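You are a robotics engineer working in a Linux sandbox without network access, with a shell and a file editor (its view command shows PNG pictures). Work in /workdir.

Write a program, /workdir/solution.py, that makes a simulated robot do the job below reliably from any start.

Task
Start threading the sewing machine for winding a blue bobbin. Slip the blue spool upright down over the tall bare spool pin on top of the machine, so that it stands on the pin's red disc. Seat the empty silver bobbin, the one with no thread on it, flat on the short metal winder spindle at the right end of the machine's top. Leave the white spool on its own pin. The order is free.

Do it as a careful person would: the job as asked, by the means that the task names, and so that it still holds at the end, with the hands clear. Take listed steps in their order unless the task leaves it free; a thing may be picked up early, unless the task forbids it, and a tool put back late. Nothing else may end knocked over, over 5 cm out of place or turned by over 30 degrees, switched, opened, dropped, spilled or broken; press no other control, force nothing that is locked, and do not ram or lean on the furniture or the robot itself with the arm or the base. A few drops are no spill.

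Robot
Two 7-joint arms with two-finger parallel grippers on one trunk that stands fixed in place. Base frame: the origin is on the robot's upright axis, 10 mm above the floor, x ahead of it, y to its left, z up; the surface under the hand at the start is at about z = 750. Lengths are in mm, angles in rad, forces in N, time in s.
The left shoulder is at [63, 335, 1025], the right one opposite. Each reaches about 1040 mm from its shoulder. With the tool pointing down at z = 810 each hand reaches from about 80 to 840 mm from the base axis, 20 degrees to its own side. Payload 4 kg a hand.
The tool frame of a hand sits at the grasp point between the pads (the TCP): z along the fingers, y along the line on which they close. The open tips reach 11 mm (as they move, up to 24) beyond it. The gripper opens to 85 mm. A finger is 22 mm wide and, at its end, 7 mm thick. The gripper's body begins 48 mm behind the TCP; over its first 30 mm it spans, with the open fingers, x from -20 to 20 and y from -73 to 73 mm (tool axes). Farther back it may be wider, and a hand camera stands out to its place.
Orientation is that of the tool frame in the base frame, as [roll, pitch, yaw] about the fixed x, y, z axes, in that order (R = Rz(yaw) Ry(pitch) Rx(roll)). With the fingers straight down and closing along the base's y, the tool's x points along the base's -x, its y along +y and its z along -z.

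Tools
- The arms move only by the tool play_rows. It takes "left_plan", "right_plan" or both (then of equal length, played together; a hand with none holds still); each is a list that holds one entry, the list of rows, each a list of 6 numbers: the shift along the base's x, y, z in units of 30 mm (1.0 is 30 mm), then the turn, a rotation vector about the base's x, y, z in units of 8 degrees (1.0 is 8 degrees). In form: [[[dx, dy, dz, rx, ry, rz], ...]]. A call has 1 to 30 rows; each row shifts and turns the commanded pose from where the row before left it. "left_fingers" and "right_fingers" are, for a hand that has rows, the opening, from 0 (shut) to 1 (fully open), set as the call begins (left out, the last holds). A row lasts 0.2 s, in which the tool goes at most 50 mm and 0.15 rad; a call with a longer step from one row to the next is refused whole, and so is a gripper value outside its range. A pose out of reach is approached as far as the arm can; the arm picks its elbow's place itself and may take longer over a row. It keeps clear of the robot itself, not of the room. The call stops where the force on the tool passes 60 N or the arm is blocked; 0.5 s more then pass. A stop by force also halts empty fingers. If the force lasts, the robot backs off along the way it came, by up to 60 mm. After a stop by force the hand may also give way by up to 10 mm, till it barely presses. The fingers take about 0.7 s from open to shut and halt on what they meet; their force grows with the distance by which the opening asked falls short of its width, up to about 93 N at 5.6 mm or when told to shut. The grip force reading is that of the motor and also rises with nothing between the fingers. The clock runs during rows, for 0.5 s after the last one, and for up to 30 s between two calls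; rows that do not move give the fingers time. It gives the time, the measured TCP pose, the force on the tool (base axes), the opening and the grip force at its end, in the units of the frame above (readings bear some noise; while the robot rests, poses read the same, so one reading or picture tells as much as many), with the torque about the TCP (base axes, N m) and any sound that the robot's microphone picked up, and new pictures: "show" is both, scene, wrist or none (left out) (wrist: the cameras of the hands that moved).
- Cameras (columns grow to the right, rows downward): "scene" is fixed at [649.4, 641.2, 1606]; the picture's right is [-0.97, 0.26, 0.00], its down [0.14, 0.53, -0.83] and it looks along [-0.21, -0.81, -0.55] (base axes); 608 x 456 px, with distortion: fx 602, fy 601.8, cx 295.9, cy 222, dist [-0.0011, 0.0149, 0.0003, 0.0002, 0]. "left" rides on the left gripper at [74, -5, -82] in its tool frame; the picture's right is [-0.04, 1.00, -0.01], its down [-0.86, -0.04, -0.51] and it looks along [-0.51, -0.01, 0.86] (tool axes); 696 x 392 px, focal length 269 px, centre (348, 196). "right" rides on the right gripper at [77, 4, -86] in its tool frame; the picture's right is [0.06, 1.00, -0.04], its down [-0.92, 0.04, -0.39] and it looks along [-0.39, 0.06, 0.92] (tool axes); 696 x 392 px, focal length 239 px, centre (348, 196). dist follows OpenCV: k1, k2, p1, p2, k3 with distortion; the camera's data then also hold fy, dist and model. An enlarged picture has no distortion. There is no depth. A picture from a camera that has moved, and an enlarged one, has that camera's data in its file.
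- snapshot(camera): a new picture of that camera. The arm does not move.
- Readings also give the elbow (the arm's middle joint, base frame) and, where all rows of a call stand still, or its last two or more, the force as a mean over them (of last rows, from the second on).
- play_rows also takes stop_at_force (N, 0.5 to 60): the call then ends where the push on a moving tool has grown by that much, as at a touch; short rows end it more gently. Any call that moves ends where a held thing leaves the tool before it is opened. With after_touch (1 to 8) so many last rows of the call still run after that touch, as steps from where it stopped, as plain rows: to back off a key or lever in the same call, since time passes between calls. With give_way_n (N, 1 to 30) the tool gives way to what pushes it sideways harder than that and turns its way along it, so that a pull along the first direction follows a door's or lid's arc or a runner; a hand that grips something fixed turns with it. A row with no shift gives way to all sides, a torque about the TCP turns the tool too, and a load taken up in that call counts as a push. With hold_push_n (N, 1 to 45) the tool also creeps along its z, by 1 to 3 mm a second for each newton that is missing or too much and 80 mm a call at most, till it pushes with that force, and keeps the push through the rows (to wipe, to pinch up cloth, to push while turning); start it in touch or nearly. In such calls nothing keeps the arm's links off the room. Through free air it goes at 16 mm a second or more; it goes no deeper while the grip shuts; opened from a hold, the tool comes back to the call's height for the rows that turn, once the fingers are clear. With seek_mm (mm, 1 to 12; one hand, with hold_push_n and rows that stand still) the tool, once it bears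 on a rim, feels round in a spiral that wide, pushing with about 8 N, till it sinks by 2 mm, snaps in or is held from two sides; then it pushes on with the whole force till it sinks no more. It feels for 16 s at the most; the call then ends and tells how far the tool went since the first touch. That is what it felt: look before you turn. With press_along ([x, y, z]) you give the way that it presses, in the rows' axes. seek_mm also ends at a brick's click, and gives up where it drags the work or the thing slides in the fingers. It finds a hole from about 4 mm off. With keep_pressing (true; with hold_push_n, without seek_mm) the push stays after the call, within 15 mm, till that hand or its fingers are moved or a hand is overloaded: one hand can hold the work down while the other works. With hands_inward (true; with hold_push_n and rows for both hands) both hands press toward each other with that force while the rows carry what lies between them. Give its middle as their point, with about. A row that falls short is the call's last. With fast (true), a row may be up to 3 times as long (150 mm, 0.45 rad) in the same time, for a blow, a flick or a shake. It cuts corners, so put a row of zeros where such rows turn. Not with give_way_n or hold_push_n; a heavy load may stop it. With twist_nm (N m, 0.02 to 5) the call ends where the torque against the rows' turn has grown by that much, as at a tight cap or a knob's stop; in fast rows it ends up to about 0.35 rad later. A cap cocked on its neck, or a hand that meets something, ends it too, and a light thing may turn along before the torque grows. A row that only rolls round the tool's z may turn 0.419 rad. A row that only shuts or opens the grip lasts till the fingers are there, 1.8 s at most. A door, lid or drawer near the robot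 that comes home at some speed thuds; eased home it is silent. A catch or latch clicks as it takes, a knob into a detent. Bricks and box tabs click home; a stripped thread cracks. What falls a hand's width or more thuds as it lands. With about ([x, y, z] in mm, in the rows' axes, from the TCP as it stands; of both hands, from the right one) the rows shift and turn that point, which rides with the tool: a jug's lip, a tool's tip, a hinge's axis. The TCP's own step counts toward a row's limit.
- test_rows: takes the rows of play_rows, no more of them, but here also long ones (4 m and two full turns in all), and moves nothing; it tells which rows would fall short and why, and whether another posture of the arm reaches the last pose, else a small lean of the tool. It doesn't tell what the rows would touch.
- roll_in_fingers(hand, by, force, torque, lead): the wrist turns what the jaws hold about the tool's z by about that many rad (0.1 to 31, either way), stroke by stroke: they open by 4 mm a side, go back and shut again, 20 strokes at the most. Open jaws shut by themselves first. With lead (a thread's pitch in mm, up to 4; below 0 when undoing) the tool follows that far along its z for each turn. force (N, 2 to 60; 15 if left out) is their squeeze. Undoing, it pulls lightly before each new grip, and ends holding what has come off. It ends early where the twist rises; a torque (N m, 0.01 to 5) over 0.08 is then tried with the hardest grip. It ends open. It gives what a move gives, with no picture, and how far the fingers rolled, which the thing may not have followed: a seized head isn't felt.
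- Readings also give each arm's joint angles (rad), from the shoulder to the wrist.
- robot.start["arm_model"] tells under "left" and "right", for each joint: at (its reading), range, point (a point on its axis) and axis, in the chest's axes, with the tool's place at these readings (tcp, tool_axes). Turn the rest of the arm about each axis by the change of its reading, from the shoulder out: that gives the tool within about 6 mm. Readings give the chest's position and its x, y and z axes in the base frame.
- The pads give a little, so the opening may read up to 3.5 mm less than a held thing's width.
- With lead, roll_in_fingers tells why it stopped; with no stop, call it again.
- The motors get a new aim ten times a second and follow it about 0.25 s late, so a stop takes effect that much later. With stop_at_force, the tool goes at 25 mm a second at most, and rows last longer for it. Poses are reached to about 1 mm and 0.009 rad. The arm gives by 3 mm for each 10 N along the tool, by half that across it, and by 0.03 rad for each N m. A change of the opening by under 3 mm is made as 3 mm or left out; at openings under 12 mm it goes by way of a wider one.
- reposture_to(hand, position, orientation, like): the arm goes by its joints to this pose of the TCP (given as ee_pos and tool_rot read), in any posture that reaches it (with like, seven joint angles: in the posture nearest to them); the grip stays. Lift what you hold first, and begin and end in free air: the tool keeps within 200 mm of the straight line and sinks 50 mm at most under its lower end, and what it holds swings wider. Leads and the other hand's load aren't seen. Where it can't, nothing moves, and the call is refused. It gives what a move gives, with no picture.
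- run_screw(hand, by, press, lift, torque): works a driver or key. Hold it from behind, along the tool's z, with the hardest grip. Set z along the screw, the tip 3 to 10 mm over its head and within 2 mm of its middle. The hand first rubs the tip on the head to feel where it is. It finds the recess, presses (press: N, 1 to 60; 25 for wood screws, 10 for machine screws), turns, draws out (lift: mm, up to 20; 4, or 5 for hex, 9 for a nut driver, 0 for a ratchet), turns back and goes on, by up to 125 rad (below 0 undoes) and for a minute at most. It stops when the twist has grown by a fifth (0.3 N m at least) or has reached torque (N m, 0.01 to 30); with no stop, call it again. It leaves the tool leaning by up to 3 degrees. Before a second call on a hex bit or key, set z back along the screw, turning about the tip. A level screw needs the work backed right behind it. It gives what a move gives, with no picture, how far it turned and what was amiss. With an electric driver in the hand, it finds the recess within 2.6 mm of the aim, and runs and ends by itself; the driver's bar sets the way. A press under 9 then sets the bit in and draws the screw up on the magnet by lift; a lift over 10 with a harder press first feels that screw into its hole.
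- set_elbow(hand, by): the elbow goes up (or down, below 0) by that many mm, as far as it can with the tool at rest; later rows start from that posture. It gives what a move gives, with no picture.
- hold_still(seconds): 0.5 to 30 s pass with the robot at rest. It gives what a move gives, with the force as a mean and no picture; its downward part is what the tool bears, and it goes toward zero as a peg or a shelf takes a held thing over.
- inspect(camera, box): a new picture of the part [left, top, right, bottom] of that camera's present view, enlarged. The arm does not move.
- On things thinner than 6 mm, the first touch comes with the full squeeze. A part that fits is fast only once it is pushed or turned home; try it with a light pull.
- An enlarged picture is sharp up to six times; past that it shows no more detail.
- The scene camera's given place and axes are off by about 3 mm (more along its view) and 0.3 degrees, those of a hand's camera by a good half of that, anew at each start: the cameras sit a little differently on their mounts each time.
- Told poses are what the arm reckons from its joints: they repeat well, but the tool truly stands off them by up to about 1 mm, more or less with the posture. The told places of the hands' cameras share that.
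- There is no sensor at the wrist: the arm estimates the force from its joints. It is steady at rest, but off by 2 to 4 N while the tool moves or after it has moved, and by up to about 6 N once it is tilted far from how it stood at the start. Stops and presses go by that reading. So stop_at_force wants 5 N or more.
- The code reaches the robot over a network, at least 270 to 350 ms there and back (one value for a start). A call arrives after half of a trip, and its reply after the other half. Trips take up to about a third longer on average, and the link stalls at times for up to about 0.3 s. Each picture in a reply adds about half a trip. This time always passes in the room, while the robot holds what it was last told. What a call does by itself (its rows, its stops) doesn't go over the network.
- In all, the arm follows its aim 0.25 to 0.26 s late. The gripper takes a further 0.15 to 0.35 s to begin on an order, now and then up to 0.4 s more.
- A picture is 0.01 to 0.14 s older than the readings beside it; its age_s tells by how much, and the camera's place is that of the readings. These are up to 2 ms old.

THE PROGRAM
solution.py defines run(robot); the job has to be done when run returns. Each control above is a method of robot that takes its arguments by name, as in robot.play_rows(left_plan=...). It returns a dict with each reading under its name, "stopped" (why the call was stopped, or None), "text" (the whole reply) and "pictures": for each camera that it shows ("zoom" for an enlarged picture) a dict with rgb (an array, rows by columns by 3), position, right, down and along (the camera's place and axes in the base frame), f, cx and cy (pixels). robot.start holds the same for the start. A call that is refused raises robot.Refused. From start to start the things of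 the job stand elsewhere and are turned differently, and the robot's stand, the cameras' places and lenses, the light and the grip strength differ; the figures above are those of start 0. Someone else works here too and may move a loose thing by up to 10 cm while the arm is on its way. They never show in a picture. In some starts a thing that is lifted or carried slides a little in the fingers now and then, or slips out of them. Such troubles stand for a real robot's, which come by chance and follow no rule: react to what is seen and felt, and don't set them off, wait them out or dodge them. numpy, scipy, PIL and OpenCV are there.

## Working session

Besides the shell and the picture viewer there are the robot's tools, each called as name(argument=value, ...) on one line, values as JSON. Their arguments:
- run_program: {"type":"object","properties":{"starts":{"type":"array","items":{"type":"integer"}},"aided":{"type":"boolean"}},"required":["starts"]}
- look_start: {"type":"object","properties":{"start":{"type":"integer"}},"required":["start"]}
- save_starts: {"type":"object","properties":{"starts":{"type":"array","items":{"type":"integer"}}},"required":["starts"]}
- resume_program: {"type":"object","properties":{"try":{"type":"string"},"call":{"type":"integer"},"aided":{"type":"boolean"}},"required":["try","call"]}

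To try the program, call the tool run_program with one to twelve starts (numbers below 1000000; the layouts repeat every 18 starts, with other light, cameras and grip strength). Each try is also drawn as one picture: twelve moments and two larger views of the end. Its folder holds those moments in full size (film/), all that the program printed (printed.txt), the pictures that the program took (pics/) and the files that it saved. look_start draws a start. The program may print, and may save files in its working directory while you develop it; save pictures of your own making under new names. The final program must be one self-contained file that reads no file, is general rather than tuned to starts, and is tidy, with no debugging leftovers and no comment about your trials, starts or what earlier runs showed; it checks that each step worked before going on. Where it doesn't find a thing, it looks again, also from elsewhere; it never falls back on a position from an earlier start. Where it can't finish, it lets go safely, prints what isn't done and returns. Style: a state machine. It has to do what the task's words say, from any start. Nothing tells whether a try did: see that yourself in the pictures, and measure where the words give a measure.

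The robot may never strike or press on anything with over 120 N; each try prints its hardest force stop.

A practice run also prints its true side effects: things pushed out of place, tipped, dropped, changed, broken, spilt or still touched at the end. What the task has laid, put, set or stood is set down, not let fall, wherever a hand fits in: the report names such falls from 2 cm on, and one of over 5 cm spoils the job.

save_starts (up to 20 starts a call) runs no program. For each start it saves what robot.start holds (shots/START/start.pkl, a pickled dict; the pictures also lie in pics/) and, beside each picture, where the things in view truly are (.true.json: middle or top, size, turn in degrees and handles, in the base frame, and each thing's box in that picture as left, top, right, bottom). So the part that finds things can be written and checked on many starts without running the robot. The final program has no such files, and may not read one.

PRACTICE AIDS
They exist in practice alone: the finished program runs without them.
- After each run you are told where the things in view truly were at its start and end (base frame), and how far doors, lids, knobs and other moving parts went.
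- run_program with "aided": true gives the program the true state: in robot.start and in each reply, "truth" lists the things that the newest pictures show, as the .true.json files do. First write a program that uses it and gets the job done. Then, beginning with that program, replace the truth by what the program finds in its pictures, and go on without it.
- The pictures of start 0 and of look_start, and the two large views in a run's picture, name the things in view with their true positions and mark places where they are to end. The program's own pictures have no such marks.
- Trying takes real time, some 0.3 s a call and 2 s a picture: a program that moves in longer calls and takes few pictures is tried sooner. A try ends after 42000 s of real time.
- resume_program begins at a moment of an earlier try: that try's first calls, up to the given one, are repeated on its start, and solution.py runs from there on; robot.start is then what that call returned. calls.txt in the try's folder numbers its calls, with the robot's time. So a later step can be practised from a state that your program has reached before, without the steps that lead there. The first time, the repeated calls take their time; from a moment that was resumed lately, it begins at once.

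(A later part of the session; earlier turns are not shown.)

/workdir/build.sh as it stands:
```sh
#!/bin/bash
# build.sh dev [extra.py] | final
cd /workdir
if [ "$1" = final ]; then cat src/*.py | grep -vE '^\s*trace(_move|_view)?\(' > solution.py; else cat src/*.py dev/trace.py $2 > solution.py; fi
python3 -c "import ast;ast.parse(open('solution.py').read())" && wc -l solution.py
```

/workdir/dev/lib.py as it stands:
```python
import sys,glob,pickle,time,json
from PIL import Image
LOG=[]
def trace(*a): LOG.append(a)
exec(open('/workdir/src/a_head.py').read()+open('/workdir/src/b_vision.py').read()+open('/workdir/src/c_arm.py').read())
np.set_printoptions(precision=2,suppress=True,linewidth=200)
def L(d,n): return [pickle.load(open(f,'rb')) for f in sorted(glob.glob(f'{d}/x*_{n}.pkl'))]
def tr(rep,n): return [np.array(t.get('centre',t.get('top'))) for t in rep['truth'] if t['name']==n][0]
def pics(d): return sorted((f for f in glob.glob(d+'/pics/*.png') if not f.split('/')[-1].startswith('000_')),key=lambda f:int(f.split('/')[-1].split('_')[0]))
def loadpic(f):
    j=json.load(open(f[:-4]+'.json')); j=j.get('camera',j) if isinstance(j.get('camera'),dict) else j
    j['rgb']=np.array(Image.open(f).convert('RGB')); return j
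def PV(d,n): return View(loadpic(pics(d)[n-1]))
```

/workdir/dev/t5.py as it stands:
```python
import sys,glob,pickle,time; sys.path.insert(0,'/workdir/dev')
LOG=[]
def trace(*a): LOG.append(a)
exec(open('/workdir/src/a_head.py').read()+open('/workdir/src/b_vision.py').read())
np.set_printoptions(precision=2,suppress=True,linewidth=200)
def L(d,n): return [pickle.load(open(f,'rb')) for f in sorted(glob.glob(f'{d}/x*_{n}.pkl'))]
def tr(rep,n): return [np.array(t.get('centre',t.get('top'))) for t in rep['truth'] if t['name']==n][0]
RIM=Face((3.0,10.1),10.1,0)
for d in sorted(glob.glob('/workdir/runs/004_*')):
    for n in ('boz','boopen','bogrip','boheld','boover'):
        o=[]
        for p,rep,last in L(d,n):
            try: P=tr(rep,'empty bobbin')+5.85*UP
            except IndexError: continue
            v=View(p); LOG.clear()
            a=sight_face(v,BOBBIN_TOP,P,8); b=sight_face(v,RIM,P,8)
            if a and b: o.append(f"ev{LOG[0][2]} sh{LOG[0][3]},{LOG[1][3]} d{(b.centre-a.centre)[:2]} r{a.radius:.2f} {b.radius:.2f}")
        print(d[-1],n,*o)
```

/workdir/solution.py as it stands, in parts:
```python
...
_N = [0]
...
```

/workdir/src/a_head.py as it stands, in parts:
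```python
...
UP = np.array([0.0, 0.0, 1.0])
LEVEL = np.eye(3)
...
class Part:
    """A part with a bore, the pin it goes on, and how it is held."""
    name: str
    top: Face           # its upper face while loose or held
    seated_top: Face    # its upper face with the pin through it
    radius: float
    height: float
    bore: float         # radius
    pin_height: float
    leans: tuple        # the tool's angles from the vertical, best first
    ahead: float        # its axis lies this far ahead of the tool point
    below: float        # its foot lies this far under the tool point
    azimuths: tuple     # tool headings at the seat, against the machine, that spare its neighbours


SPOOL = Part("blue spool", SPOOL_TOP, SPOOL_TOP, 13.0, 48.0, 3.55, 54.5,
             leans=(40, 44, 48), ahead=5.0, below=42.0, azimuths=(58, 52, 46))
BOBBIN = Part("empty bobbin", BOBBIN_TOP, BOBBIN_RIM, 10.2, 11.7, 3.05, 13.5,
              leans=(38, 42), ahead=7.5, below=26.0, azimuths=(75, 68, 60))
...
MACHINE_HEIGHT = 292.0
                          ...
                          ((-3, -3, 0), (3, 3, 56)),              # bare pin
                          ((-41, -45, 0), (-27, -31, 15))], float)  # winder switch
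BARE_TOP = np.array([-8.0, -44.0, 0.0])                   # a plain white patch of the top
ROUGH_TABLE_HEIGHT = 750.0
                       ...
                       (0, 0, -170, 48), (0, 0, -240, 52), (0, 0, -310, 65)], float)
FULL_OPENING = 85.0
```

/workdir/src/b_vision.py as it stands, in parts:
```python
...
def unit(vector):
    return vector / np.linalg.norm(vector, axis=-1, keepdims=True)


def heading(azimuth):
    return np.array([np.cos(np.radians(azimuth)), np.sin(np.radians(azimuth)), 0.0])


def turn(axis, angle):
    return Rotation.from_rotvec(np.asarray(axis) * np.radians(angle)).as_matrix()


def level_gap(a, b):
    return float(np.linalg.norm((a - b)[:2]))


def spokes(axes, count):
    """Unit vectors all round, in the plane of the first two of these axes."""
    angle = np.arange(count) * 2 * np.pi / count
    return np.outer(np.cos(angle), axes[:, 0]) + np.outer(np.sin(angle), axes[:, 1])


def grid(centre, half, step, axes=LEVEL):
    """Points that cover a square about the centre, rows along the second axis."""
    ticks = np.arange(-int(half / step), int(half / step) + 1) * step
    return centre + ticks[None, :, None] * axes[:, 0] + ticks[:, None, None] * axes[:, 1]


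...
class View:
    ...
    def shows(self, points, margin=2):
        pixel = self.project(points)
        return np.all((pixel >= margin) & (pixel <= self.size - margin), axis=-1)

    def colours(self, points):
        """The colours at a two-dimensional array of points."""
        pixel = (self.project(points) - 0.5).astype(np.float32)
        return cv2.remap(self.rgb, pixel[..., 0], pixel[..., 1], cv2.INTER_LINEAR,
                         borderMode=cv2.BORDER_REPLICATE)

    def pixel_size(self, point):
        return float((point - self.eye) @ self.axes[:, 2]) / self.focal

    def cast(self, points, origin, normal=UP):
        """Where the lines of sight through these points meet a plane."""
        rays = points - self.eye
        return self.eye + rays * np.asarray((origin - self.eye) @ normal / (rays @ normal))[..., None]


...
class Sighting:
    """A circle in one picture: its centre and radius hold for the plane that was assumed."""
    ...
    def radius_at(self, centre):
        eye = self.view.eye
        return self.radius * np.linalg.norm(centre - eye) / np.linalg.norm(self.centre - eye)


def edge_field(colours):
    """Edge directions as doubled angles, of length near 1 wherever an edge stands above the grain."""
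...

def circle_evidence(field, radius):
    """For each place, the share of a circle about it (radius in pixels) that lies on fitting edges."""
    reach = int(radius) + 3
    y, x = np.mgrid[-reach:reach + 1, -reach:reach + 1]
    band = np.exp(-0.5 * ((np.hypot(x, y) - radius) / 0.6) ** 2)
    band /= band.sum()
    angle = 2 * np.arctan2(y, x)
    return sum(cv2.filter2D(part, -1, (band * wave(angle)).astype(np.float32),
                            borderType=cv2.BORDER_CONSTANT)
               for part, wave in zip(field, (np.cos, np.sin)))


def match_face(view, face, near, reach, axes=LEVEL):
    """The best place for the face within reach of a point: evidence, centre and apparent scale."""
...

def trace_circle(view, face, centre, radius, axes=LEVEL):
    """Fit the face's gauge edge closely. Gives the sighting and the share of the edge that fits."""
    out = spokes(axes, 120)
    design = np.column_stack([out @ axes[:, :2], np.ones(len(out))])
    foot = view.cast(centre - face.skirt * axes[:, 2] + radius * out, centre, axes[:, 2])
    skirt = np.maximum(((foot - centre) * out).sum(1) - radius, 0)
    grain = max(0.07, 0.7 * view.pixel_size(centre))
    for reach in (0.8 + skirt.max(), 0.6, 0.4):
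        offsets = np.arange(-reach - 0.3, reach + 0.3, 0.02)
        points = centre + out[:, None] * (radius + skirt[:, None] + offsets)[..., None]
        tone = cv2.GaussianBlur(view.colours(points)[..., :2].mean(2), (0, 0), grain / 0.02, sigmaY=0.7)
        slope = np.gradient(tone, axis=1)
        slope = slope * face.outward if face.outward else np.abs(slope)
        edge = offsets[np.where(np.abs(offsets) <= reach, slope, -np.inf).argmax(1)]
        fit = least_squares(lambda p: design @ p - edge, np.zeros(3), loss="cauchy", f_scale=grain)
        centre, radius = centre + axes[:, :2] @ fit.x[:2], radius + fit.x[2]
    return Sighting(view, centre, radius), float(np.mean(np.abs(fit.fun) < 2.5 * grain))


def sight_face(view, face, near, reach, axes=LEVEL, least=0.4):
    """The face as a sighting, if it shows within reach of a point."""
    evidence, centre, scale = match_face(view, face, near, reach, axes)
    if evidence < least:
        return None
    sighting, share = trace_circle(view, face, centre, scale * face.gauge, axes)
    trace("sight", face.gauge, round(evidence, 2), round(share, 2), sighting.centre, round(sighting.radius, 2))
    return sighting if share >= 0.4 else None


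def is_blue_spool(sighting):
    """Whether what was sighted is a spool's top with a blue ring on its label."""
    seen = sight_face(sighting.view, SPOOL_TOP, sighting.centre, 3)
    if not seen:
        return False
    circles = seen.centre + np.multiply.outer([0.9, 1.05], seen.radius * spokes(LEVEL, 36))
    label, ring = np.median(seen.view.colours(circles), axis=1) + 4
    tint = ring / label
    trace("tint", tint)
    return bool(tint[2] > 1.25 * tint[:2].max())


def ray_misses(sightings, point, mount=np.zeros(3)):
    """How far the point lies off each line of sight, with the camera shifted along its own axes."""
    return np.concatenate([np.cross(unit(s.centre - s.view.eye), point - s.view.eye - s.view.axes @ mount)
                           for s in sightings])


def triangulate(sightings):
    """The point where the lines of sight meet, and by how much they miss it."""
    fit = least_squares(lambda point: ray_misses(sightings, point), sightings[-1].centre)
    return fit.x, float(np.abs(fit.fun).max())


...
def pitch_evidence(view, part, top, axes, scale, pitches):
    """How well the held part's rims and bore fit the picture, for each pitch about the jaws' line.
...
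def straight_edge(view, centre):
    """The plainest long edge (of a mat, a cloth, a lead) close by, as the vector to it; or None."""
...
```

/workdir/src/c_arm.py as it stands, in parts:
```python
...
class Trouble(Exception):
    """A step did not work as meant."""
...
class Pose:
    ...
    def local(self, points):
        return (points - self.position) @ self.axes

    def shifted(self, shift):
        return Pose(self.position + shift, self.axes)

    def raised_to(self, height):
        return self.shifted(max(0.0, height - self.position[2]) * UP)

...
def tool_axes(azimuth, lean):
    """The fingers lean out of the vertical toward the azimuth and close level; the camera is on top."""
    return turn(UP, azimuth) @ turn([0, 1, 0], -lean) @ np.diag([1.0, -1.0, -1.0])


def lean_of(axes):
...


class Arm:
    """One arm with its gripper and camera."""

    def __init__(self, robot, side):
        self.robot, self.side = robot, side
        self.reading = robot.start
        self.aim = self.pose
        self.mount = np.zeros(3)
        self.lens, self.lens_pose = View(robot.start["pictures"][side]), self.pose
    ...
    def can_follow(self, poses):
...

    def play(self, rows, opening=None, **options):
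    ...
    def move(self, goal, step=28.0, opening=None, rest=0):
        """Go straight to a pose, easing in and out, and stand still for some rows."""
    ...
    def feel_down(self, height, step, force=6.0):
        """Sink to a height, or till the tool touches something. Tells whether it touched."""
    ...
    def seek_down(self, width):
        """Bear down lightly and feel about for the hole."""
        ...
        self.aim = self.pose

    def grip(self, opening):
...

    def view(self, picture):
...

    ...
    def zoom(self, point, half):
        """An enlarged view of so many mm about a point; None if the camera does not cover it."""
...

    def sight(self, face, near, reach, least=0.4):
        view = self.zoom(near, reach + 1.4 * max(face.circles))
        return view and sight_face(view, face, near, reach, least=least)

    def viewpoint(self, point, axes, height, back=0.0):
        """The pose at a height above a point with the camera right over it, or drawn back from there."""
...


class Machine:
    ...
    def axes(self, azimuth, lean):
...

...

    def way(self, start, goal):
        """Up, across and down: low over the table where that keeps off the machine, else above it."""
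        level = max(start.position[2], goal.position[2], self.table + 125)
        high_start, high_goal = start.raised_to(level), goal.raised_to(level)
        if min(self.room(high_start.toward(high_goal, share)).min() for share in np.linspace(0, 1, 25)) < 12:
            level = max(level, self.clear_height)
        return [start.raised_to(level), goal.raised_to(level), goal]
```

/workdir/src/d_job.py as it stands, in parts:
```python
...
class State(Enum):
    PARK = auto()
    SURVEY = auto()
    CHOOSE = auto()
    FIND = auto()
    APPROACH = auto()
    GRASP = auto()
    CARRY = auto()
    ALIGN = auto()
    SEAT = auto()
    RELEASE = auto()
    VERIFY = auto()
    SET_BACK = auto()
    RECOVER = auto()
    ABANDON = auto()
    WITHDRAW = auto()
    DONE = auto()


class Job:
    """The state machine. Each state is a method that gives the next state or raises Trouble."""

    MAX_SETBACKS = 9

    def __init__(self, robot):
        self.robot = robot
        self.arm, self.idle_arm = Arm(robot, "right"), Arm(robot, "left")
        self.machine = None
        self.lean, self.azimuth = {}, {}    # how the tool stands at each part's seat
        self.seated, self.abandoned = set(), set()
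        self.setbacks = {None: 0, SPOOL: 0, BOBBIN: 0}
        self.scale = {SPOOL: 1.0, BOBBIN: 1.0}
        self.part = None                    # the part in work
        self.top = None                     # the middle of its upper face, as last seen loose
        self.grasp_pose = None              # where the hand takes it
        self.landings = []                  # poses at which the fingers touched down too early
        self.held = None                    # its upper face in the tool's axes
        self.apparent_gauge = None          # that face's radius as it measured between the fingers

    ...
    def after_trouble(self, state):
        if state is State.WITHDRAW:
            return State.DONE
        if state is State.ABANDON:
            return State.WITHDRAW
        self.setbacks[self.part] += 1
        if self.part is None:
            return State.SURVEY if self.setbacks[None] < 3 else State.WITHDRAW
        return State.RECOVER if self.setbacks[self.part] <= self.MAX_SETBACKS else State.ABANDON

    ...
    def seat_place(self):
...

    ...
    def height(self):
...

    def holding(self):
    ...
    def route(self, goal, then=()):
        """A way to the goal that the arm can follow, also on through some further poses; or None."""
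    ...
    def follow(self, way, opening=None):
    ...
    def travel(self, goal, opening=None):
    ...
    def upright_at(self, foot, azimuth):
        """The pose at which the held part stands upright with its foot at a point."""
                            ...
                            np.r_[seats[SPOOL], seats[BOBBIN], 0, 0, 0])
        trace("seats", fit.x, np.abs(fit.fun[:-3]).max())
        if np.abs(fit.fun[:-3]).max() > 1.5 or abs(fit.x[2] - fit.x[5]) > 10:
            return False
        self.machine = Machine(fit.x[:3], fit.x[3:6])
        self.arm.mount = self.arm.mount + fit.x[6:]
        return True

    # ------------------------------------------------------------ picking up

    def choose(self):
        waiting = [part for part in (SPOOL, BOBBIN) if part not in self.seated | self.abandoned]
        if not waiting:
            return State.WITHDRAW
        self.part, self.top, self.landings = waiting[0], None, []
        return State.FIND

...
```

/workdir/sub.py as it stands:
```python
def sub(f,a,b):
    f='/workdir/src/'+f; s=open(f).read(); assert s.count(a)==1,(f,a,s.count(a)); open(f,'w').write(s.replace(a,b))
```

View /tmp/m.png

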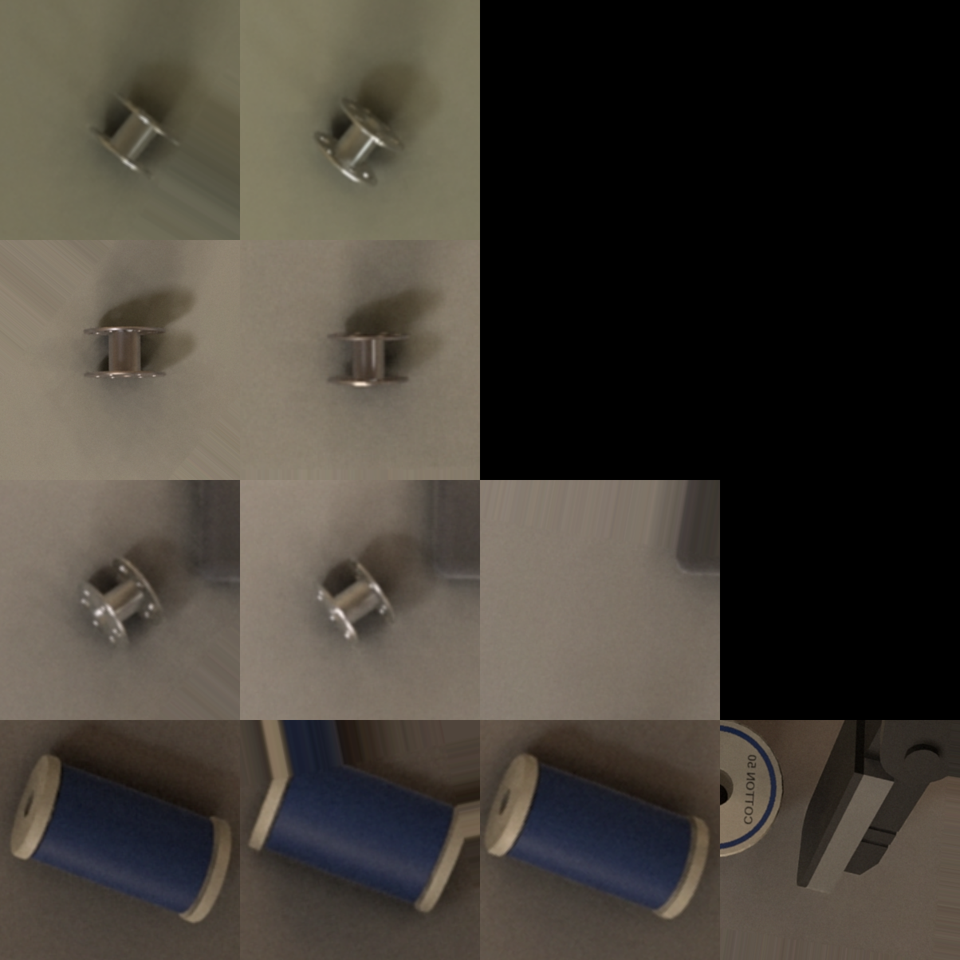

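```bash
cd /workdir && python3 - <<'EOF'
from sub import sub
s=open('src/b_vision.py').read()
a,b=s.index('def circle_evidence'),s.index('def trace_circle')
s=s[:a]+'''def curve_evidence(field, curve):
    """For each place, the share of a curve about it (in pixels) that lies on edges running its way."""
    reach = int(np.abs(curve).max()) + 3
    x, y = np.exp(-0.5 * ((np.arange(-reach, reach + 1) - curve.T[..., None]) / 0.6) ** 2)
    normal = np.gradient(curve @ [1, 1j]) * 1j
    wave = normal ** 2 / np.abs(normal) / (np.abs(normal) @ (x.sum(1) * y.sum(1)))
    return sum(cv2.filter2D(part, -1, (y.T * weight @ x).astype(np.float32), borderType=cv2.BORDER_CONSTANT)
               for part, weight in zip(field, (wave.real, wave.imag)))


def match_shapes(view, shapes, near, reach, axes=LEVEL):
    """Which of these shapes, each a few curves about its centre, fits best within reach of a point.

    Gives the evidence, the centre and the shape's key.
    """
    outlines = (view.cast(near + np.array(list(shapes.values())), near, axes[:, 2]) - near) @ axes[:, :2]
    size = np.abs(outlines).max()
    step = max(size / 50, 0.8 * view.pixel_size(near))
    points = grid(near, reach + size + 1, step, axes)
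    field = [part * view.shows(points) for part in edge_field(view.colours(points))]
    allowed = np.abs((points - near) @ axes).max(2) <= reach
    best = (-1.0, near, None)
    for key, outline in zip(shapes, outlines):
        shares = [curve_evidence(field, curve / step) for curve in outline]
        evidence = allowed * (np.mean(shares, 0) + np.min(shares, 0)) / 2
        index = np.unravel_index(evidence.argmax(), evidence.shape)
        if evidence[index] > best[0]:
            best = (float(evidence[index]), points[index], key)
    return best


def match_lying(view, part, near, reach, azimuths, scales=(1.0,)):
    """The best fit of the part on its side, by its two rims and its core: evidence, centre and azimuth."""
    arc = np.linspace(-1.2, 1.2, 90)[:, None]
    shapes = {}
    for azimuth in azimuths:
        axis = heading(azimuth)
        side = unit(np.cross(view.eye - near, axis))
        rim = (part.radius - 0.1) * (np.cos(arc) * np.cross(axis, side) + np.sin(arc) * side)
        curves = [curve for sign in (-1, 1) for curve in (rim + sign * (part.height / 2 - 0.2) * axis,
                                                          0.25 * part.height * arc * axis + sign * part.core * side)]
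        shapes.update({(azimuth, scale): scale * np.array(curves) for scale in scales})
    evidence, centre, (azimuth, scale) = match_shapes(view, shapes, near, reach)
    trace("lying", round(evidence, 2), centre, azimuth, scale)
    return evidence, centre, azimuth


'''+s[b:]
open('src/b_vision.py','w').write(s)
sub('b_vision.py','''    evidence, centre, scale = match_face(view, face, near, reach, axes)
''','''    circles = np.multiply.outer(face.circles, spokes(axes, 360))
    shapes = {scale: scale * circles for scale in np.linspace(0.88, 1.12, 11)}
    evidence, centre, scale = match_shapes(view, shapes, near, reach, axes)
''')
sub('a_head.py','''    bore: float         # radius
''','''    bore: float         # radius
    core: float         # radius between its two flanges
''')
sub('a_head.py','13.0, 48.0, 3.55, 54.5','13.0, 48.0, 3.55, 12.0, 54.5')
sub('a_head.py','10.2, 11.7, 3.05, 13.5','10.2, 11.7, 3.05, 4.0, 13.5')
EOF
cat > dev/t8.py <<'EOF'
exec(open('/workdir/dev/lib.py').read())
from multiprocessing import Pool
C={'012_start3':(410,-28,769),'012_start9':(391,-78,764),'012_start12':(478,-159,778),'007_start10':(467,-2,781)}
def one(a):
    d,n=a; c=np.array(C[d],float); part=SPOOL if d[:3]=='007' else BOBBIN
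    v=PV('runs/'+d,n)
    if v.focal<500: return None
    ray=v.axes@np.r_[(v.size/2-v.middle)/v.focal,1]; p=v.cast(v.eye+ray,c)
    if not 0.3<v.pixel_size(p)<0.6: return None
    t=time.time(); e,cc,az=match_lying(v,part,p,58,range(0,180,6))
    return round(e,2),n,round(level_gap(cc,c)),az,bool(np.abs(p-c).max()<58 and v.shows(c,30)),round(time.time()-t,1)
if __name__=='__main__':
  cv2.setNumThreads(1)
  for d,r in (('012_start3',range(110,162)),('012_start9',range(70,118)),('012_start12',range(185,230)),('007_start10',range(14,88))):
    R=sorted(filter(None,Pool(8).map(one,[(d,n) for n in r if n<=len(pics('runs/'+d))])),reverse=True)
    print(d,len(R),'true',[r for r in R if r[4] or r[2]<8],'\n   false',[r[:3] for r in R if r[2]>=8][:6])
EOF
nproc; time python3 dev/t8.py; python3 dev/t5.py | head -5
```

```text
2
012_start3 38 true [(0.76, 143, 5, 126, True, 10.7), (0.63, 122, 6, 132, True, 10.2)] 
   false [(0.51, 113, 408), (0.44, 159, 368), (0.34, 161, 317), (0.34, 116, 313), (0.34, 115, 321), (0.29, 137, 97)]
012_start9 33 true [(0.73, 105, 2, 90, True, 7.4), (0.72, 85, 2, 90, True, 10.1)] 
   false [(0.58, 74, 241), (0.43, 72, 345), (0.42, 75, 252), (0.33, 78, 271), (0.28, 101, 85), (0.28, 97, 262)]
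012_start12 33 true [(0.72, 194, 2, 144, True, 10.0), (0.59, 214, 1, 144, True, 10.0), (0.22, 221, 7, 48, False, 9.9)] 
   false [(0.5, 190, 250), (0.43, 200, 8), (0.39, 187, 348), (0.35, 189, 250), (0.32, 217, 134), (0.3, 192, 266)]
007_start10 65 true [(0.68, 16, 4, 18, True, 3.9), (0.67, 29, 5, 18, True, 4.0)] 
   false [(0.57, 50, 226), (0.42, 73, 482), (0.31, 76, 168), (0.3, 52, 391), (0.3, 23, 304), (0.28, 21, 250)]
1 boz ev0.85 sh0.79,0.79 d[0. 0.] r10.25 10.25 ev0.88 sh0.96,0.96 d[0. 0.] r10.14 10.14
1 boopen ev0.67 sh0.91,0.91 d[0. 0.] r10.19 10.19
1 bogrip ev0.61 sh0.81,0.81 d[0. 0.] r10.12 10.12
1 boheld ev0.73 sh0.59,0.59 d[0. 0.] r9.80 9.80
1 boover ev0.59 sh0.6,0.6 d[0. 0.] r9.80 9.80
real	2m48.767s
user	5m32.468s
sys	0m1.706s
```

```bash
cd /workdir && cp -r src src_v1 && python3 - <<'EOF'
from sub import sub
# ---- head
sub('a_head.py','''                          ((-41, -45, 0), (-27, -31, 15))], float)  # winder switch
''','''                          ((-41, -45, 0), (-27, -31, 15)),        # winder switch
                          ((-300, -900, -300), (300, -495, -130))], float)  # kept out of: the table's far end
WHITE_SPOOL_TOP = np.array([0.0, 46.0, 48.0])
''')
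sub('a_head.py','''FULL_OPENING = 85.0
''','''FINGERTIP = np.array([11.0, 0.0, 23.0])                   # a pad's outer corner, nearly shut
FULL_OPENING = 85.0
''')
# ---- vision
sub('b_vision.py','''    radius: float

    def centre_for''','''    radius: float
    axes: np.ndarray

    def centre_for''')
sub('b_vision.py','Sighting(view, centre, radius), float','Sighting(view, centre, radius, axes), float')
sub('b_vision.py','sighting.centre, 3)','sighting.centre, 3, sighting.axes)')
sub('b_vision.py','seen.radius * spokes(LEVEL, 36)','seen.radius * spokes(seen.axes, 36)')
s=open('src/b_vision.py').read()
a,b=s.index('def match_lying'),s.index('def trace_circle')
s=s[:a]+s[b:]
s=s.replace('def ray_misses','''def sight_lying(view, part, near, reach, azimuths, scales, least):
    """The part on its side, told by its two rims and its core, as a sighting whose x runs along its bore."""
    arc = np.linspace(-1.2, 1.2, 90)[:, None]
    shapes = {}
    for azimuth in azimuths:
        axis = heading(azimuth)
        side = unit(np.cross(view.eye - near, axis))
        rim = (part.radius - 0.1) * (np.cos(arc) * np.cross(axis, side) + np.sin(arc) * side)
        curves = [curve for sign in (-1, 1) for curve in (rim + sign * (part.height / 2 - 0.2) * axis,
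                                                          part.height / 4 * arc * axis + sign * part.core * side)]
        shapes.update({(azimuth, scale): scale * np.array(curves) for scale in scales})
    evidence, centre, (azimuth, scale) = match_shapes(view, shapes, near, reach)
    colour = np.median(view.colours(grid(centre, 6, 1)), axis=(0, 1))
    trace("lying", round(evidence, 2), centre, azimuth, scale, colour)
    if evidence < least or (part is SPOOL and colour[2] < 1.15 * colour[:2].max()):
        return None
    return Sighting(view, centre, scale * part.radius, turn(UP, azimuth))


def ray_misses''')
open('src/b_vision.py','w').write(s)
# ---- arm
sub('c_arm.py','''class Arm:''','''def azimuth_of(axes):
    """The heading of a tool, or of anything else whose y axis is level and points to its right."""
    return float(np.degrees(np.arctan2(axes[0, 1], -axes[1, 1])))


class Arm:''')
sub('c_arm.py','''    def sight(self, face, near, reach, least=0.4):
        view = self.zoom(near, reach + 1.4 * max(face.circles))
        return view and sight_face(view, face, near, reach, least=least)
''','''    def sight(self, face, near, reach, axes=LEVEL, least=0.4):
        view = self.zoom(near, reach + 1.4 * max(face.circles))
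        return view and sight_face(view, face, near, reach, axes, least)

    def sight_lying(self, part, near, reach, least):
        """A sighting of the part on its side, if it lies about in line with the tool's heading."""
        view = self.zoom(near, reach + part.height / 2 + part.radius)
        azimuths = azimuth_of(self.aim.axes) + np.arange(-10, 11, 2)
        return view and sight_lying(view, part, near, reach, azimuths, np.linspace(0.95, 1.1, 6), least)
''')
sub('c_arm.py','''    def way(self''','''    def crowding(self, pose, ground):
        """A cost for how near the machine the hand comes, with its fingertips down at that height."""
        room = self.room(pose, floor=ground + 8)
        fingers, hand = room[:2].min(), room[2:].min()
        return 5 * max(0, 30 - hand) + 20 * max(0, 5 - fingers) if hand > 6 else np.inf

    def is_fixture(self, sighting):
        """Whether what was sighted is the winder, the white spool or anything else on one of the pins."""
        faces = [self.seats[BOBBIN], self.frame.place(WHITE_SPOOL_TOP)]
        faces += [seat + part.height * UP for part, seat in self.seats.items()]
        return any(level_gap(sighting.view.cast(sighting.centre, face), face) < 8 for face in faces)

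    def way(self''')
# ---- job
s=open('src/d_job.py').read()
a=s.index('    # ------------------------------------------------------------ picking up')
s=s[:a]+'''    # ------------------------------------------------------------ searching

    def choose(self):
        waiting = [part for part in (SPOOL, BOBBIN) if part not in self.seated | self.abandoned]
        if not waiting:
            return State.REVIEW
        self.part, self.landings = waiting[0], []
        self.place = self.machine.spot(-280, -120, 0)
        return State.FIND

    def outlooks(self):
        """Poses to search from, each with the places that are looked at closely from there."""
        spot, axes = self.machine.spot, self.machine.axes

        def over_table(x, y, azimuth, xs, ys):
            return self.arm.viewpoint(spot(x, y, 0), axes(azimuth, 29), 340), [spot(a, b, 0) for a in xs for b in ys]

        near, across = (-410, -300, -190), (20, -90, -200, -310)
        yield over_table(-300, -190, 90, near, across)
        yield over_table(-330, -130, 40, near + (-80,), across + (-420,))
        yield (self.arm.viewpoint(spot(-45, -30, MACHINE_HEIGHT), axes(50, 38), 125, back=30),
               [spot(-25, y, MACHINE_HEIGHT) for y in (-50, 60, 170)])
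        yield over_table(-200, -340, 70, (-430, -320, -210, -100, 10), (-190, -300, -410, -520))
        yield over_table(-300, 80, 80, (-430, -320, -210, -130), (20, 130, 240, 350))

    def find(self):
        """Search for the part, first where it was last seen."""
        for pose, places in self.outlooks():
            way = self.route(pose)
            if way is None:
                continue
            self.follow(way, FULL_OPENING)
            searched = []
            for place in sorted(places, key=lambda place: level_gap(place, self.place)):
                view = self.arm.zoom(place + self.height / 2 * UP, 80)
                if view and self.spot_standing(view, place):
                    return State.APPROACH
                searched.append((view, place))
            if any(view and self.spot_lying(view, place) for view, place in searched):
                return State.FETCH
        self.setbacks[self.part] += 4
        raise Trouble(f"the {self.part.name} was not found within reach")

    def recognise(self, seen):
        return seen and is_blue_spool(seen) == (self.part is SPOOL) and not self.machine.is_fixture(seen)

    def spot_standing(self, view, place):
        """Whether the part stands about this place; the machine's own round fittings are passed over."""
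        near, face = place + self.height * UP, self.part.top
        patches = [(near, 58)]
        if place[2] > self.machine.table + MACHINE_HEIGHT / 2:
            patches += [(middle, 10) for middle in grid(near, 40, 20).reshape(-1, 3)]
        for middle, reach in patches:
            seen = sight_face(view, face, middle, reach, least=0.35)
            if seen and not self.machine.is_fixture(seen):
                seen = self.arm.sight(face, seen.centre, 5, least=0.52)
                if self.recognise(seen):
                    self.place = seen.centre
                    return True
        return False

    def spot_lying(self, view, place):
        """Whether the part lies on its side about this place; a likely fit is checked from close by."""
        part, machine = self.part, self.machine
        seen = sight_lying(view, part, place + part.radius * UP, 58, range(0, 180, 6), (1,), least=0.47)
        pose = seen and self.choose_lying_grip(seen)
        if not pose:
            return False
        over = pose.shifted(70 * UP)
        aside = max((over.shifted(sign * 55 * over.axes[:, 1]) for sign in (-1, 1)),
                    key=lambda beside: machine.room(beside).min())
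        sightings = []
        for outlook in (aside, over):
            self.travel(outlook)
            sightings.append(self.arm.sight_lying(part, seen.centre, 14, least=0.55))
            if not sightings[-1]:
                return False
        centre, miss = triangulate(sightings)
        trace("middle", centre, miss, centre[2] - machine.table)
        if miss > 1.5 or abs(sightings[-1].radius_at(centre) / part.radius - 1) > 0.1:
            return False
        along = sightings[-1].axes[:, 0]
        self.place = centre
        self.grasp_pose = self.lying_grip(centre, np.degrees(np.arctan2(along[1], along[0])), lean_of(pose.axes))
        return True

    # ------------------------------------------------------------ picking up

    def grasp_at(self, azimuth):
        foot = self.place - self.height * UP
        return Pose(foot + self.part.below * UP - self.part.ahead * heading(azimuth),
                    tool_axes(azimuth, self.lean[self.part]))

    def headings(self, edge=None):
        """Headings for the grasp, best first: clear of the machine, of an edge, and of failed landings."""
        usual = self.machine.azimuth + (100 if self.place[2] < self.seat_place[2] else self.azimuth[self.part])
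        ranked = []
        for azimuth in usual + np.arange(-110, 81, 10):
            pose = self.grasp_at(azimuth)
            cost = abs(azimuth - usual) + self.machine.crowding(pose, self.place[2] - self.height)
            cost += sum(300 for old in self.landings if abs(old.axes[:, 1] @ pose.axes[:, 1]) > 0.9)
            if edge is not None:
                span = np.abs(unit(edge) @ turn(UP, azimuth)) @ [12, self.width / 2 + 12, 0]
                cost += 15 * max(0, span - np.linalg.norm(edge))
            ranked.append((cost, azimuth))
        trace("headings", np.array(sorted(ranked)[:6]).round().tolist())
        return [azimuth for cost, azimuth in sorted(ranked) if np.isfinite(cost)]

    def approach(self):
        """Fix the part's place from a slanting and a straight view, and hover over it."""
        arm, part = self.arm, self.part
        slants = (arm.viewpoint(self.place, tool_axes(azimuth, self.lean[part]), 135 - self.height, back=100)
                  for azimuth in self.headings())
        ways = (self.route(pose) for pose in slants if self.machine.room(pose).min() > 12)
        self.follow(next(filter(None, ways), None))
        slanting = arm.sight(part.top, self.place, 22)
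        if not slanting:
            raise Trouble(f"the {part.name} is no longer where it was seen")
        self.place = slanting.centre
        around = arm.zoom(self.place, 65) if part is BOBBIN else None
        for azimuth in self.headings(around and straight_edge(around, self.place - self.height / 2 * UP)):
            pose = self.grasp_at(azimuth)
            way = self.route(pose.raised_to(self.place[2] + 50), then=[pose.shifted(-12 * UP)])
            if way:
                break
        else:
            raise Trouble(f"the {part.name} cannot be reached")
        self.follow(way, self.width + (9 if part is BOBBIN else 14))
        straight = arm.sight(part.top, self.place, 14)
        top, miss = triangulate([slanting, straight]) if straight else (None, np.inf)
        trace("top", top, miss, straight and slanting.radius_at(top) / part.top.gauge, self.machine.table)
        if miss > 1.5 or abs(slanting.radius_at(top) / part.top.gauge - 1) > 0.1:
            raise Trouble(f"the {part.name} is no longer where it was seen")
        self.place = top
        self.scale[part] = float(np.clip(slanting.radius_at(top) / part.top.gauge, 0.94, 1.06))
        self.grasp_pose = self.grasp_at(azimuth)
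        arm.move(self.grasp_pose.raised_to(top[2] + 36), step=10)
        return State.GRASP

    def check_standing(self):
        seen = self.arm.sight(self.part.top, self.place, 8)
        if not seen or level_gap(seen.centre, self.place) > 3:
            raise Trouble(f"the {self.part.name} is not between the fingers")
        return seen

    def touch_down(self, leeway):
        """Feel for the ground with the fingertips, and stop just over it."""
        arm, level = self.arm, self.grasp_pose.position[2]
        touched = arm.feel_down(level + 6, step=2.5) or arm.feel_down(level - 10, step=0.8)
        reached = arm.pose.position[2]
        trace("touch", touched, reached - level)
        confirmed = reached < level + 8 and any(abs(old.position[2] - reached) < 1.2 for old in self.landings)
        if not touched or (reached > level + leeway and not confirmed):
            self.landings.append(arm.pose)
            raise Trouble("the fingers did not touch down at the expected height")
        arm.move(arm.aim.shifted(1.2 * UP))

    def part_axes(self, bore):
        """The axes of a part between the jaws whose bore points this way."""
        left = unit(self.arm.pose.axes[:, 1] * [-1, -1, 0])
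        forward = unit(np.cross(left, bore))
        return np.column_stack([forward, left, np.cross(forward, left)])

    def close_on(self, top, bore):
        self.arm.grip(self.width - 7)
        pose = self.arm.pose
        self.held = Pose(pose.local(top) * [1, 0, 1], pose.axes.T @ self.part_axes(bore))
        self.good_grip = bore is UP
        if not self.holding():
            raise Trouble(f"the fingers did not close on the {self.part.name}")

    def grasp(self):
        arm, level = self.arm, self.grasp_pose.position[2]
        self.check_standing()
        if self.part is BOBBIN:
            self.touch_down(leeway=3)
        elif arm.feel_down(level, step=4, force=8) and arm.pose.position[2] > level + 6:
            self.landings.append(arm.pose)
            raise Trouble("the fingers met something on their way down")
        seen = self.check_standing()
        self.apparent_gauge = seen.radius
        self.close_on(seen.centre, UP)
        return State.CARRY

    # ------------------------------------------------------------ standing a fallen part up

    def lying_grip(self, centre, azimuth, lean):
        """The pose with the pads across the middle of the lying part and the fingertips on the ground."""
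        axes = tool_axes(azimuth, lean)
        rise = np.abs(axes[2]) @ FINGERTIP - self.width / 2
        return Pose(centre - np.clip(0.27 * lean, -8, 8) * heading(azimuth) + rise * UP, axes)

    def choose_lying_grip(self, seen):
        """The roomiest grip on the lying part that the arm can get to, or None."""
        usual = self.machine.azimuth + 90
        offset = (azimuth_of(seen.axes) - usual) % 180
        ranked = []
        for swing in (offset, offset - 180):
            for lean in (10, 25, 40, 55, -10, -25):
                pose = self.lying_grip(seen.centre, usual + swing, lean)
                cost = self.machine.crowding(pose, seen.centre[2] - self.part.radius) + abs(swing) + abs(lean - 10)
                ranked.append((cost + self.machine.crowding(pose.shifted(70 * UP), -np.inf), pose))
        for cost, pose in sorted(ranked, key=lambda entry: entry[0]):
            if np.isfinite(cost) and self.route(pose.shifted(70 * UP), then=[pose.shifted(-12 * UP)]):
                return pose
        return None

    def check_lying(self):
        seen = self.arm.sight_lying(self.part, self.place, 6, least=0.4)
        if not seen or level_gap(seen.centre, self.place) > 4.5:
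            raise Trouble(f"the {self.part.name} is not between the fingers")

    def clear_spot(self):
        """A place on the open table that the other part does not take up."""
        other = BOBBIN if self.part is SPOOL else SPOOL
        spot, spare = self.machine.spot(-290, -130, 0), self.machine.spot(-330, -225, 0)
        if other in self.seated:
            return spot
        self.travel(self.arm.viewpoint(spot, self.machine.axes(90, 29), 200), FULL_OPENING)
        return spare if self.arm.sight(other.top, spot + other.height * UP, 48, least=0.5) else spot

    def fetch(self):
        """Take the fallen part as it lies, and lay it down where the hand has room to swing."""
        arm = self.arm
        self.setbacks[self.part] += 1
        if self.setbacks[self.part] > self.MAX_SETBACKS:
            return State.ABANDON
        spot = self.clear_spot() + self.width / 2 * UP
        self.travel(self.grasp_pose.shifted((self.width + 10) * UP), self.width + 11)
        self.check_lying()
        self.touch_down(leeway=6)
        bore = heading(azimuth_of(arm.pose.axes))
        self.close_on(self.place + self.height / 2 * bore, bore)
        pose = self.lying_grip(spot, self.machine.azimuth + 115, lean_of(arm.aim.axes))
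        self.place, self.grasp_pose = spot, pose
        self.travel(pose.shifted(20 * UP))
        if not arm.feel_down(pose.position[2] - 15, step=1):
            raise Trouble("the table was not felt")
        self.place = arm.pose.place(self.held.place([0, 0, -self.height / 2]))
        arm.grip(self.width + 8)
        self.held = None
        return State.REGRIP

    def regrip(self):
        """Take the lying part from the side of its upper face, so that a quarter turn stands it up."""
        arm, part = self.arm, self.part
        azimuth = azimuth_of(arm.aim.axes)

        def swing_to(lean):
            self.grasp_pose = self.lying_grip(self.place, azimuth, lean)
            hover = self.grasp_pose.shifted(12 * UP)
            way = [arm.aim.raised_to(hover.position[2]), hover]
            self.follow(way if arm.can_follow(way) else None)

        bore = heading(azimuth)
        swing_to(-35)
        if not self.recognise(arm.sight(part.top, self.place + self.height / 2 * bore, 9, self.part_axes(bore))):
            bore = -bore
            swing_to(55)
            self.check_lying()
        self.touch_down(leeway=7)
        self.close_on(self.place + self.height / 2 * bore, bore)
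        self.place = self.place + (self.height - self.width / 2) * UP
        return State.SET_DOWN

    def set_down(self):
        """Stand the part on the table, as nearly upright as the hand can lean, to take it with a fresh grip."""
        azimuth = azimuth_of(self.grasp_pose.axes)
        pose = self.upright_at(self.place - self.height * UP, azimuth)
        pose = Pose(pose.position, tool_axes(azimuth, np.clip(lean_of(pose.axes), -36, 58)))
        self.travel(pose.raised_to(self.grasp_pose.position[2]).shifted(25 * UP))
        self.arm.feel_down(pose.position[2] - 12, step=1)
        self.let_go()
        return State.FIND

    # ------------------------------------------------------------ putting on

    def carry(self):
        """Lift the part and bring it over the machine's white top, where it shows clearly."""
        aim = self.arm.aim
        self.arm.move(aim.raised_to(min(aim.position[2] + 65, self.machine.clear_height)), step=10)
        foot = self.machine.frame.place(BARE_TOP) + max(42, self.part.pin_height + 9) * UP
        goal = self.upright_at(foot, self.machine.azimuth + self.azimuth[self.part])
        self.travel(goal.raised_to(self.machine.clear_height))
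        self.arm.move(goal, step=12, rest=2)
        return State.ALIGN

    def check_held(self):
        if not self.holding():
            raise Trouble(f"the {self.part.name} has left the fingers")

    def measure_held(self):
        """See how the part sits in the fingers now. Tells whether it could be made out."""
        part, pose = self.part, self.arm.pose
        near, axes = pose.place(self.held.position), pose.axes @ self.held.axes
        view = self.arm.zoom(near, part.radius + 13)
        tries = (sight_face(view, part.top, near, 11, turn(axes[:, 1], pitch) @ axes, least=0.5)
                 for pitch in (0, 14, -14, 22, -22, 30, -30, 38, -38))
        seen = view and next(filter(None, tries), None)
        if not seen:
            return False
        top = seen.centre_for(self.apparent_gauge)
        pitches = np.arange(-45, 45.1, 0.5)
        evidence = pitch_evidence(view, part, top, axes, self.scale[part], pitches) - 0.2 * np.abs(pitches)
        pitch = pitches[evidence.argmax()]
        trace("held", "slide", (top - near) @ axes, "pitch", pitch, evidence.max())
        self.held = Pose(pose.local(top), pose.axes.T @ turn(axes[:, 1], pitch) @ axes)
        return True

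    @property
    def foot_offset(self):
        """The lower end of the held part's bore, from its seat."""
        return self.arm.pose.place(self.held.place([0, 0, -self.height])) - self.seat_place

    def align(self):
        """Stand the part upright and bring its bore just over the pin, in steps that take out the arm's lag."""
        arm, part = self.arm, self.part
        self.check_held()
        self.good_grip = self.measure_held()
        home = self.upright_at(self.seat_place, self.machine.azimuth + self.azimuth[part])
        over = home.shifted((part.pin_height + 14) * UP).raised_to(self.seat_place[2] + 65)
        if not (self.good_grip and 22 < lean_of(home.axes) < 60 and arm.can_follow([over, home])):
            self.good_grip = False
            raise Trouble(f"the {part.name} sits badly in the fingers")
        arm.move(over, step=8, rest=2)
        for gap in (10, 6.5, 3.5):
            arm.move(arm.aim.shifted((part.pin_height + gap) * UP - self.foot_offset), step=5, rest=1)
            trace("foot", self.foot_offset)
        return State.SEAT

    def check_not_slid(self):
        self.check_held()
        top = self.arm.pose.place(self.held.position)
        seen = self.arm.sight(self.part.seated_top, top, 6)
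        trace("slid", seen and seen.centre - top)
        if not seen or level_gap(seen.centre, top) > 1:
            raise Trouble(f"the {self.part.name} has shifted in the fingers")

    def seat(self):
        """Slide the part down its pin; where it bears on the pin's end, feel for the bore."""
        arm, part = self.arm, self.part
        self.check_not_slid()
        home = arm.aim.position[2] - self.foot_offset[2]
        for gap, step in ((part.pin_height - 6, 0.6), (6, 3.0), (-6, 0.8)):
            if arm.feel_down(home + gap, step):
                break
        trace("gap", self.foot_offset)
        self.check_held()
        if self.foot_offset[2] > 4:
            arm.seek_down(4)
            trace("gap after seek", self.foot_offset)
            self.check_held()
        top = self.seat_place + self.height * UP
        seen = self.foot_offset[2] < 7 and arm.sight(part.seated_top, top, 5, least=0.3)
        trace("before release", seen and seen.centre_for(self.apparent_gauge) - top)
        if not seen or level_gap(seen.centre, top) > 3.5:
            raise Trouble(f"the {part.name} did not go onto its pin")
        return State.RELEASE

    def let_go(self):
        self.arm.grip(self.width + 6)
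        self.held = None
        self.arm.move(self.arm.aim.shifted(50 * UP), step=7)

    def release(self):
        self.let_go()
        return State.VERIFY

    def sits_home(self, part):
        """Whether the part's upper face is on its pin's line and its own height above the seat."""
        top = self.machine.seats[part] + part.height * self.scale[part] * UP
        axes = self.machine.axes(self.azimuth[part], self.lean[part])
        sightings = []
        for back in (0, 110, 70):
            self.travel(self.arm.viewpoint(self.machine.seats[part], axes, 98, back), 60)
            sightings += filter(None, [self.arm.sight(part.seated_top, top, 3)])
            if len(sightings) > 1:
                centre, miss = triangulate([sightings[0], sightings[-1]])
                trace("verify", centre - top, miss)
                if miss < 1 and level_gap(centre, top) < 2.5 and abs(centre[2] - top[2]) < 3:
                    return True
        return False

    def verify(self):
        if not self.sits_home(self.part):
            raise Trouble(f"the {self.part.name} is not seen on its seat")
        self.seated.add(self.part)
        return State.CHOOSE

    # ------------------------------------------------------------ setbacks and the end

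    def recover(self):
        """Go on with the part in hand, or set it down for a fresh grip, or search for it."""
        self.arm.play(np.zeros((3, 6)))
        self.arm.aim = self.arm.pose
        if self.holding():
            retry, self.good_grip = self.good_grip, False
            return State.CARRY if retry else State.SET_DOWN
        if self.held is None:
            return State.FIND
        self.held, self.place, self.landings = None, self.arm.pose.position, []
        self.arm.grip(self.width + 8)
        return State.VERIFY if level_gap(self.place, self.seat_place) < 20 else State.FIND

    def abandon(self):
        self.abandoned.add(self.part)
        if self.holding():
            self.set_down()
        return State.CHOOSE

    def review(self):
        """See once more that what was seated earlier has stayed so."""
        strays = {part for part in self.seated - {self.part} if not self.sits_home(part)}
        self.seated -= strays
        return State.CHOOSE if strays else State.WITHDRAW

    def withdraw(self):
        """Take the hand clear of everything."""
        if self.machine:
            self.travel(Pose(self.machine.spot(-260, -170, MACHINE_HEIGHT + 110), self.machine.axes(60, 40)))
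        return State.DONE


def run(robot):
    Job(robot).run()
'''
open('src/d_job.py','w').write(s)
sub('d_job.py','''    CARRY = auto()
''','''    FETCH = auto()
    REGRIP = auto()
    SET_DOWN = auto()
    CARRY = auto()
''')
sub('d_job.py','''    SET_BACK = auto()
''','')
sub('d_job.py','''    WITHDRAW = auto()
''','''    REVIEW = auto()
    WITHDRAW = auto()
''')
sub('d_job.py','MAX_SETBACKS = 9','MAX_SETBACKS = 12')
sub('d_job.py','''        self.top = None                     # the middle of its upper face, as last seen loose
''','''        self.place = None                   # where it was last loose: its upper face, or its middle if it lay
''')
sub('d_job.py','''        self.apparent_gauge = None ''','''        self.good_grip = False              # whether it can be seated as it is held
        self.apparent_gauge = None ''')
sub('d_job.py','''        if state is State.ABANDON:
''','''        if state in (State.ABANDON, State.REVIEW):
''')
EOF
cat > dev/e7.py <<'EOF'

DROPS = {SPOOL: 5, BOBBIN: 5}
class DevJob(Job):
    rng = None
    def carry(self):
        m, arm = self.machine, self.arm
        if self.rng is None: self.rng = np.random.default_rng(int(abs(m.table) * 1000))
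        if DROPS[self.part] <= 0: return super().carry()
        DROPS[self.part] -= 1; self.setbacks[self.part] = 0
        arm.move(arm.aim.shifted(65 * UP))
        h = self.rng.uniform(110, 400)
        self.travel(Pose(m.spot(self.rng.uniform(-330, -220), self.rng.uniform(-220, -80), h), m.axes(self.rng.uniform(70, 110), 39)))
        p = arm.pose.position
        arm.grip(40); self.robot.hold_still(seconds=2)
        name = "empty bobbin" if self.part is BOBBIN else "thread spool"
        T = [t for t in self.robot.snapshot(camera="right")["truth"] + self.robot.snapshot(camera="left")["truth"] if t["name"] == name and t["centre"][2] < 1000]
        _N[0] += 2
        raise Trouble(f"DEV {name[-6:]} {round(h)} {T and (np.round(m.frame.local(np.array(T[0]['centre'])) + [0, 0, 292]), T[0]['tilt'])}")
def run(robot): DevJob(robot).run()
EOF
./build.sh dev dev/e7.py; python3 -m pyflakes solution.py 2>&1 | head
```

```text
1218 solution.py
python3.13: No module named pyflakes
```

run_program(starts=[12], aided=true)

```text
start 12: the program ran to its end; ended at 1621 s after 915 calls; force stops 0; side effects: empty bobbin was dropped, not set down; spool blue was dropped, not set down; picture: runs/013_start12/film.png
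truly, at the start (base frame, mm): thread spool middle [458.0, -32.0, 793.0], turned -89.0 degrees; right spool pin top [710.0, 58.0, 1060.0], turned -89.0 degrees; empty bobbin middle [352.0, -174.0, 774.0], turned 99.0 degrees; bobbin winder top [677.0, -9.0, 1063.0], turned -89.0 degrees; take-up lever middle [663.0, 245.0, 1054.0], slid to 0.0 (shut -1.0, open 51.0); thread tension dial middle [641.0, 190.0, 1032.0], turned to -0.0 degrees (shut -90.0, open 90.0); start-stop button middle [646.0, 215.0, 951.0], slid to -0.0 (shut 0.0, open 2.0); reverse button middle [646.0, 227.0, 922.0], slid to -0.0 (shut 0.0, open 2.0); acrylic extension table middle [615.0, 279.0, 811.0], turned -89.0 degrees; speed slider middle [644.0, 127.0, 1004.0], slid to 20.0 (shut 0.0, open 40.0); needle threader lever middle [675.0, 271.0, 898.0], slid to -0.1 (shut 0.0, open 11.0); threader barrel middle [673.0, 262.0, 885.0], turned to -0.0 degrees (shut 0.0, open 52.0); bobbin door middle [639.0, 251.0, 830.0], turned to -0.0 degrees (shut 0.0, open 95.0); thread spool middle [709.0, 104.0, 1084.0], turned -89.0 degrees; feed dog middle [674.0, 253.0, 852.0], slid to 0.0 (shut -3.0, open 3.0); presser foot lifter middle [746.0, 231.0, 953.0], turned to 1.0 degrees (shut 0.0, open 50.0)
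truly, at the end (base frame, mm): thread spool middle [596.0, -145.0, 781.0], turned -89.0 degrees; right spool pin top [710.0, 58.0, 1060.0], turned -89.0 degrees; empty bobbin middle [613.0, -52.0, 778.0], turned -87.0 degrees; bobbin winder top [677.0, -9.0, 1063.0], turned -89.0 degrees; bobbin winder spindle middle [677.0, -9.0, 1064.0], turned to 0.0 degrees (shut 0.0, open 360.0); bobbin winder switch middle [677.0, 19.0, 1067.0], slid to 0.0 (shut 0.0, open 10.0); handwheel middle [692.0, -59.0, 1004.0], turned to 0.0 degrees (shut 0.0, open 360.0); stitch pattern dial middle [620.0, 9.0, 954.0], turned to -60.0 degrees (shut -60.0, open 60.0); stitch length dial middle [620.0, 9.0, 890.0], turned to -50.0 degrees (shut -100.0, open 100.0); thread spool middle [709.0, 104.0, 1084.0], turned -89.0 degrees; speed slider middle [644.0, 127.0, 1004.0], slid to 20.0 (shut 0.0, open 40.0); sewing machine power switch middle [661.0, -52.0, 854.0], slid to 10.0 (shut 0.0, open 10.0); take-up lever middle [663.0, 245.0, 1054.0], slid to 0.0 (shut -1.0, open 51.0); sewing machine middle [689.0, 132.0, 942.0], turned -89.0 degrees; acrylic extension table middle [615.0, 279.0, 811.0], turned -89.0 degrees; start-stop button middle [646.0, 215.0, 951.0], slid to -0.0 (shut 0.0, open 2.0)
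truly, parts that move: take-up lever slides from -1 (shut) to 51 (open) mm: 0 at the start, 0 to 0 on the way, 0 at the end; thread tension dial turns from -90 (shut) to 90 (open) degrees: -0 at the start, -0 to -0 on the way, -0 at the end; start-stop button slides from 0 (shut) to 2 (open) mm: -0 at the start, -0 to -0 on the way, -0 at the end; reverse button slides from 0 (shut) to 2 (open) mm: -0 at the start, -0 to -0 on the way, -0 at the end; speed slider slides from 0 (shut) to 40 (open) mm: 20 at the start, 20 to 20 on the way, 20 at the end; needle threader lever slides from 0 (shut) to 11 (open) mm: -0.1 at the start, -0.1 to -0.1 on the way, -0.1 at the end; threader barrel turns from 0 (shut) to 52 (open) degrees: -0 at the start, -0 to -0 on the way, -0 at the end; bobbin door turns from 0 (shut) to 95 (open) degrees: -0 at the start, -0 to -0 on the way, -0 at the end
approach: the blue spool is no longer where it was seen
carry: DEV  spool 177 (array([-118., -200.,   15.]), 90)
fetch: the fingers did not touch down at the expected height
fetch: the fingers did not touch down at the expected height
fetch: the fingers did not touch down at the expected height
fetch: the fingers did not touch down at the expected height
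fetch: the fingers did not touch down at the expected height
fetch: the fingers did not touch down at the expected height
carry: DEV bobbin 370 (array([-312., -192.,    8.]), 180)
carry: DEV bobbin 365 (array([ -99., -107.,   12.]), 90)
find: the arm cannot get there
find: the arm cannot get there
find: the arm cannot get there
find: the empty bobbin was not found within reach
find: the empty bobbin was not found within reach
NOT DONE: the blue spool is not seated.
NOT DONE: the empty bobbin is not seated.
```

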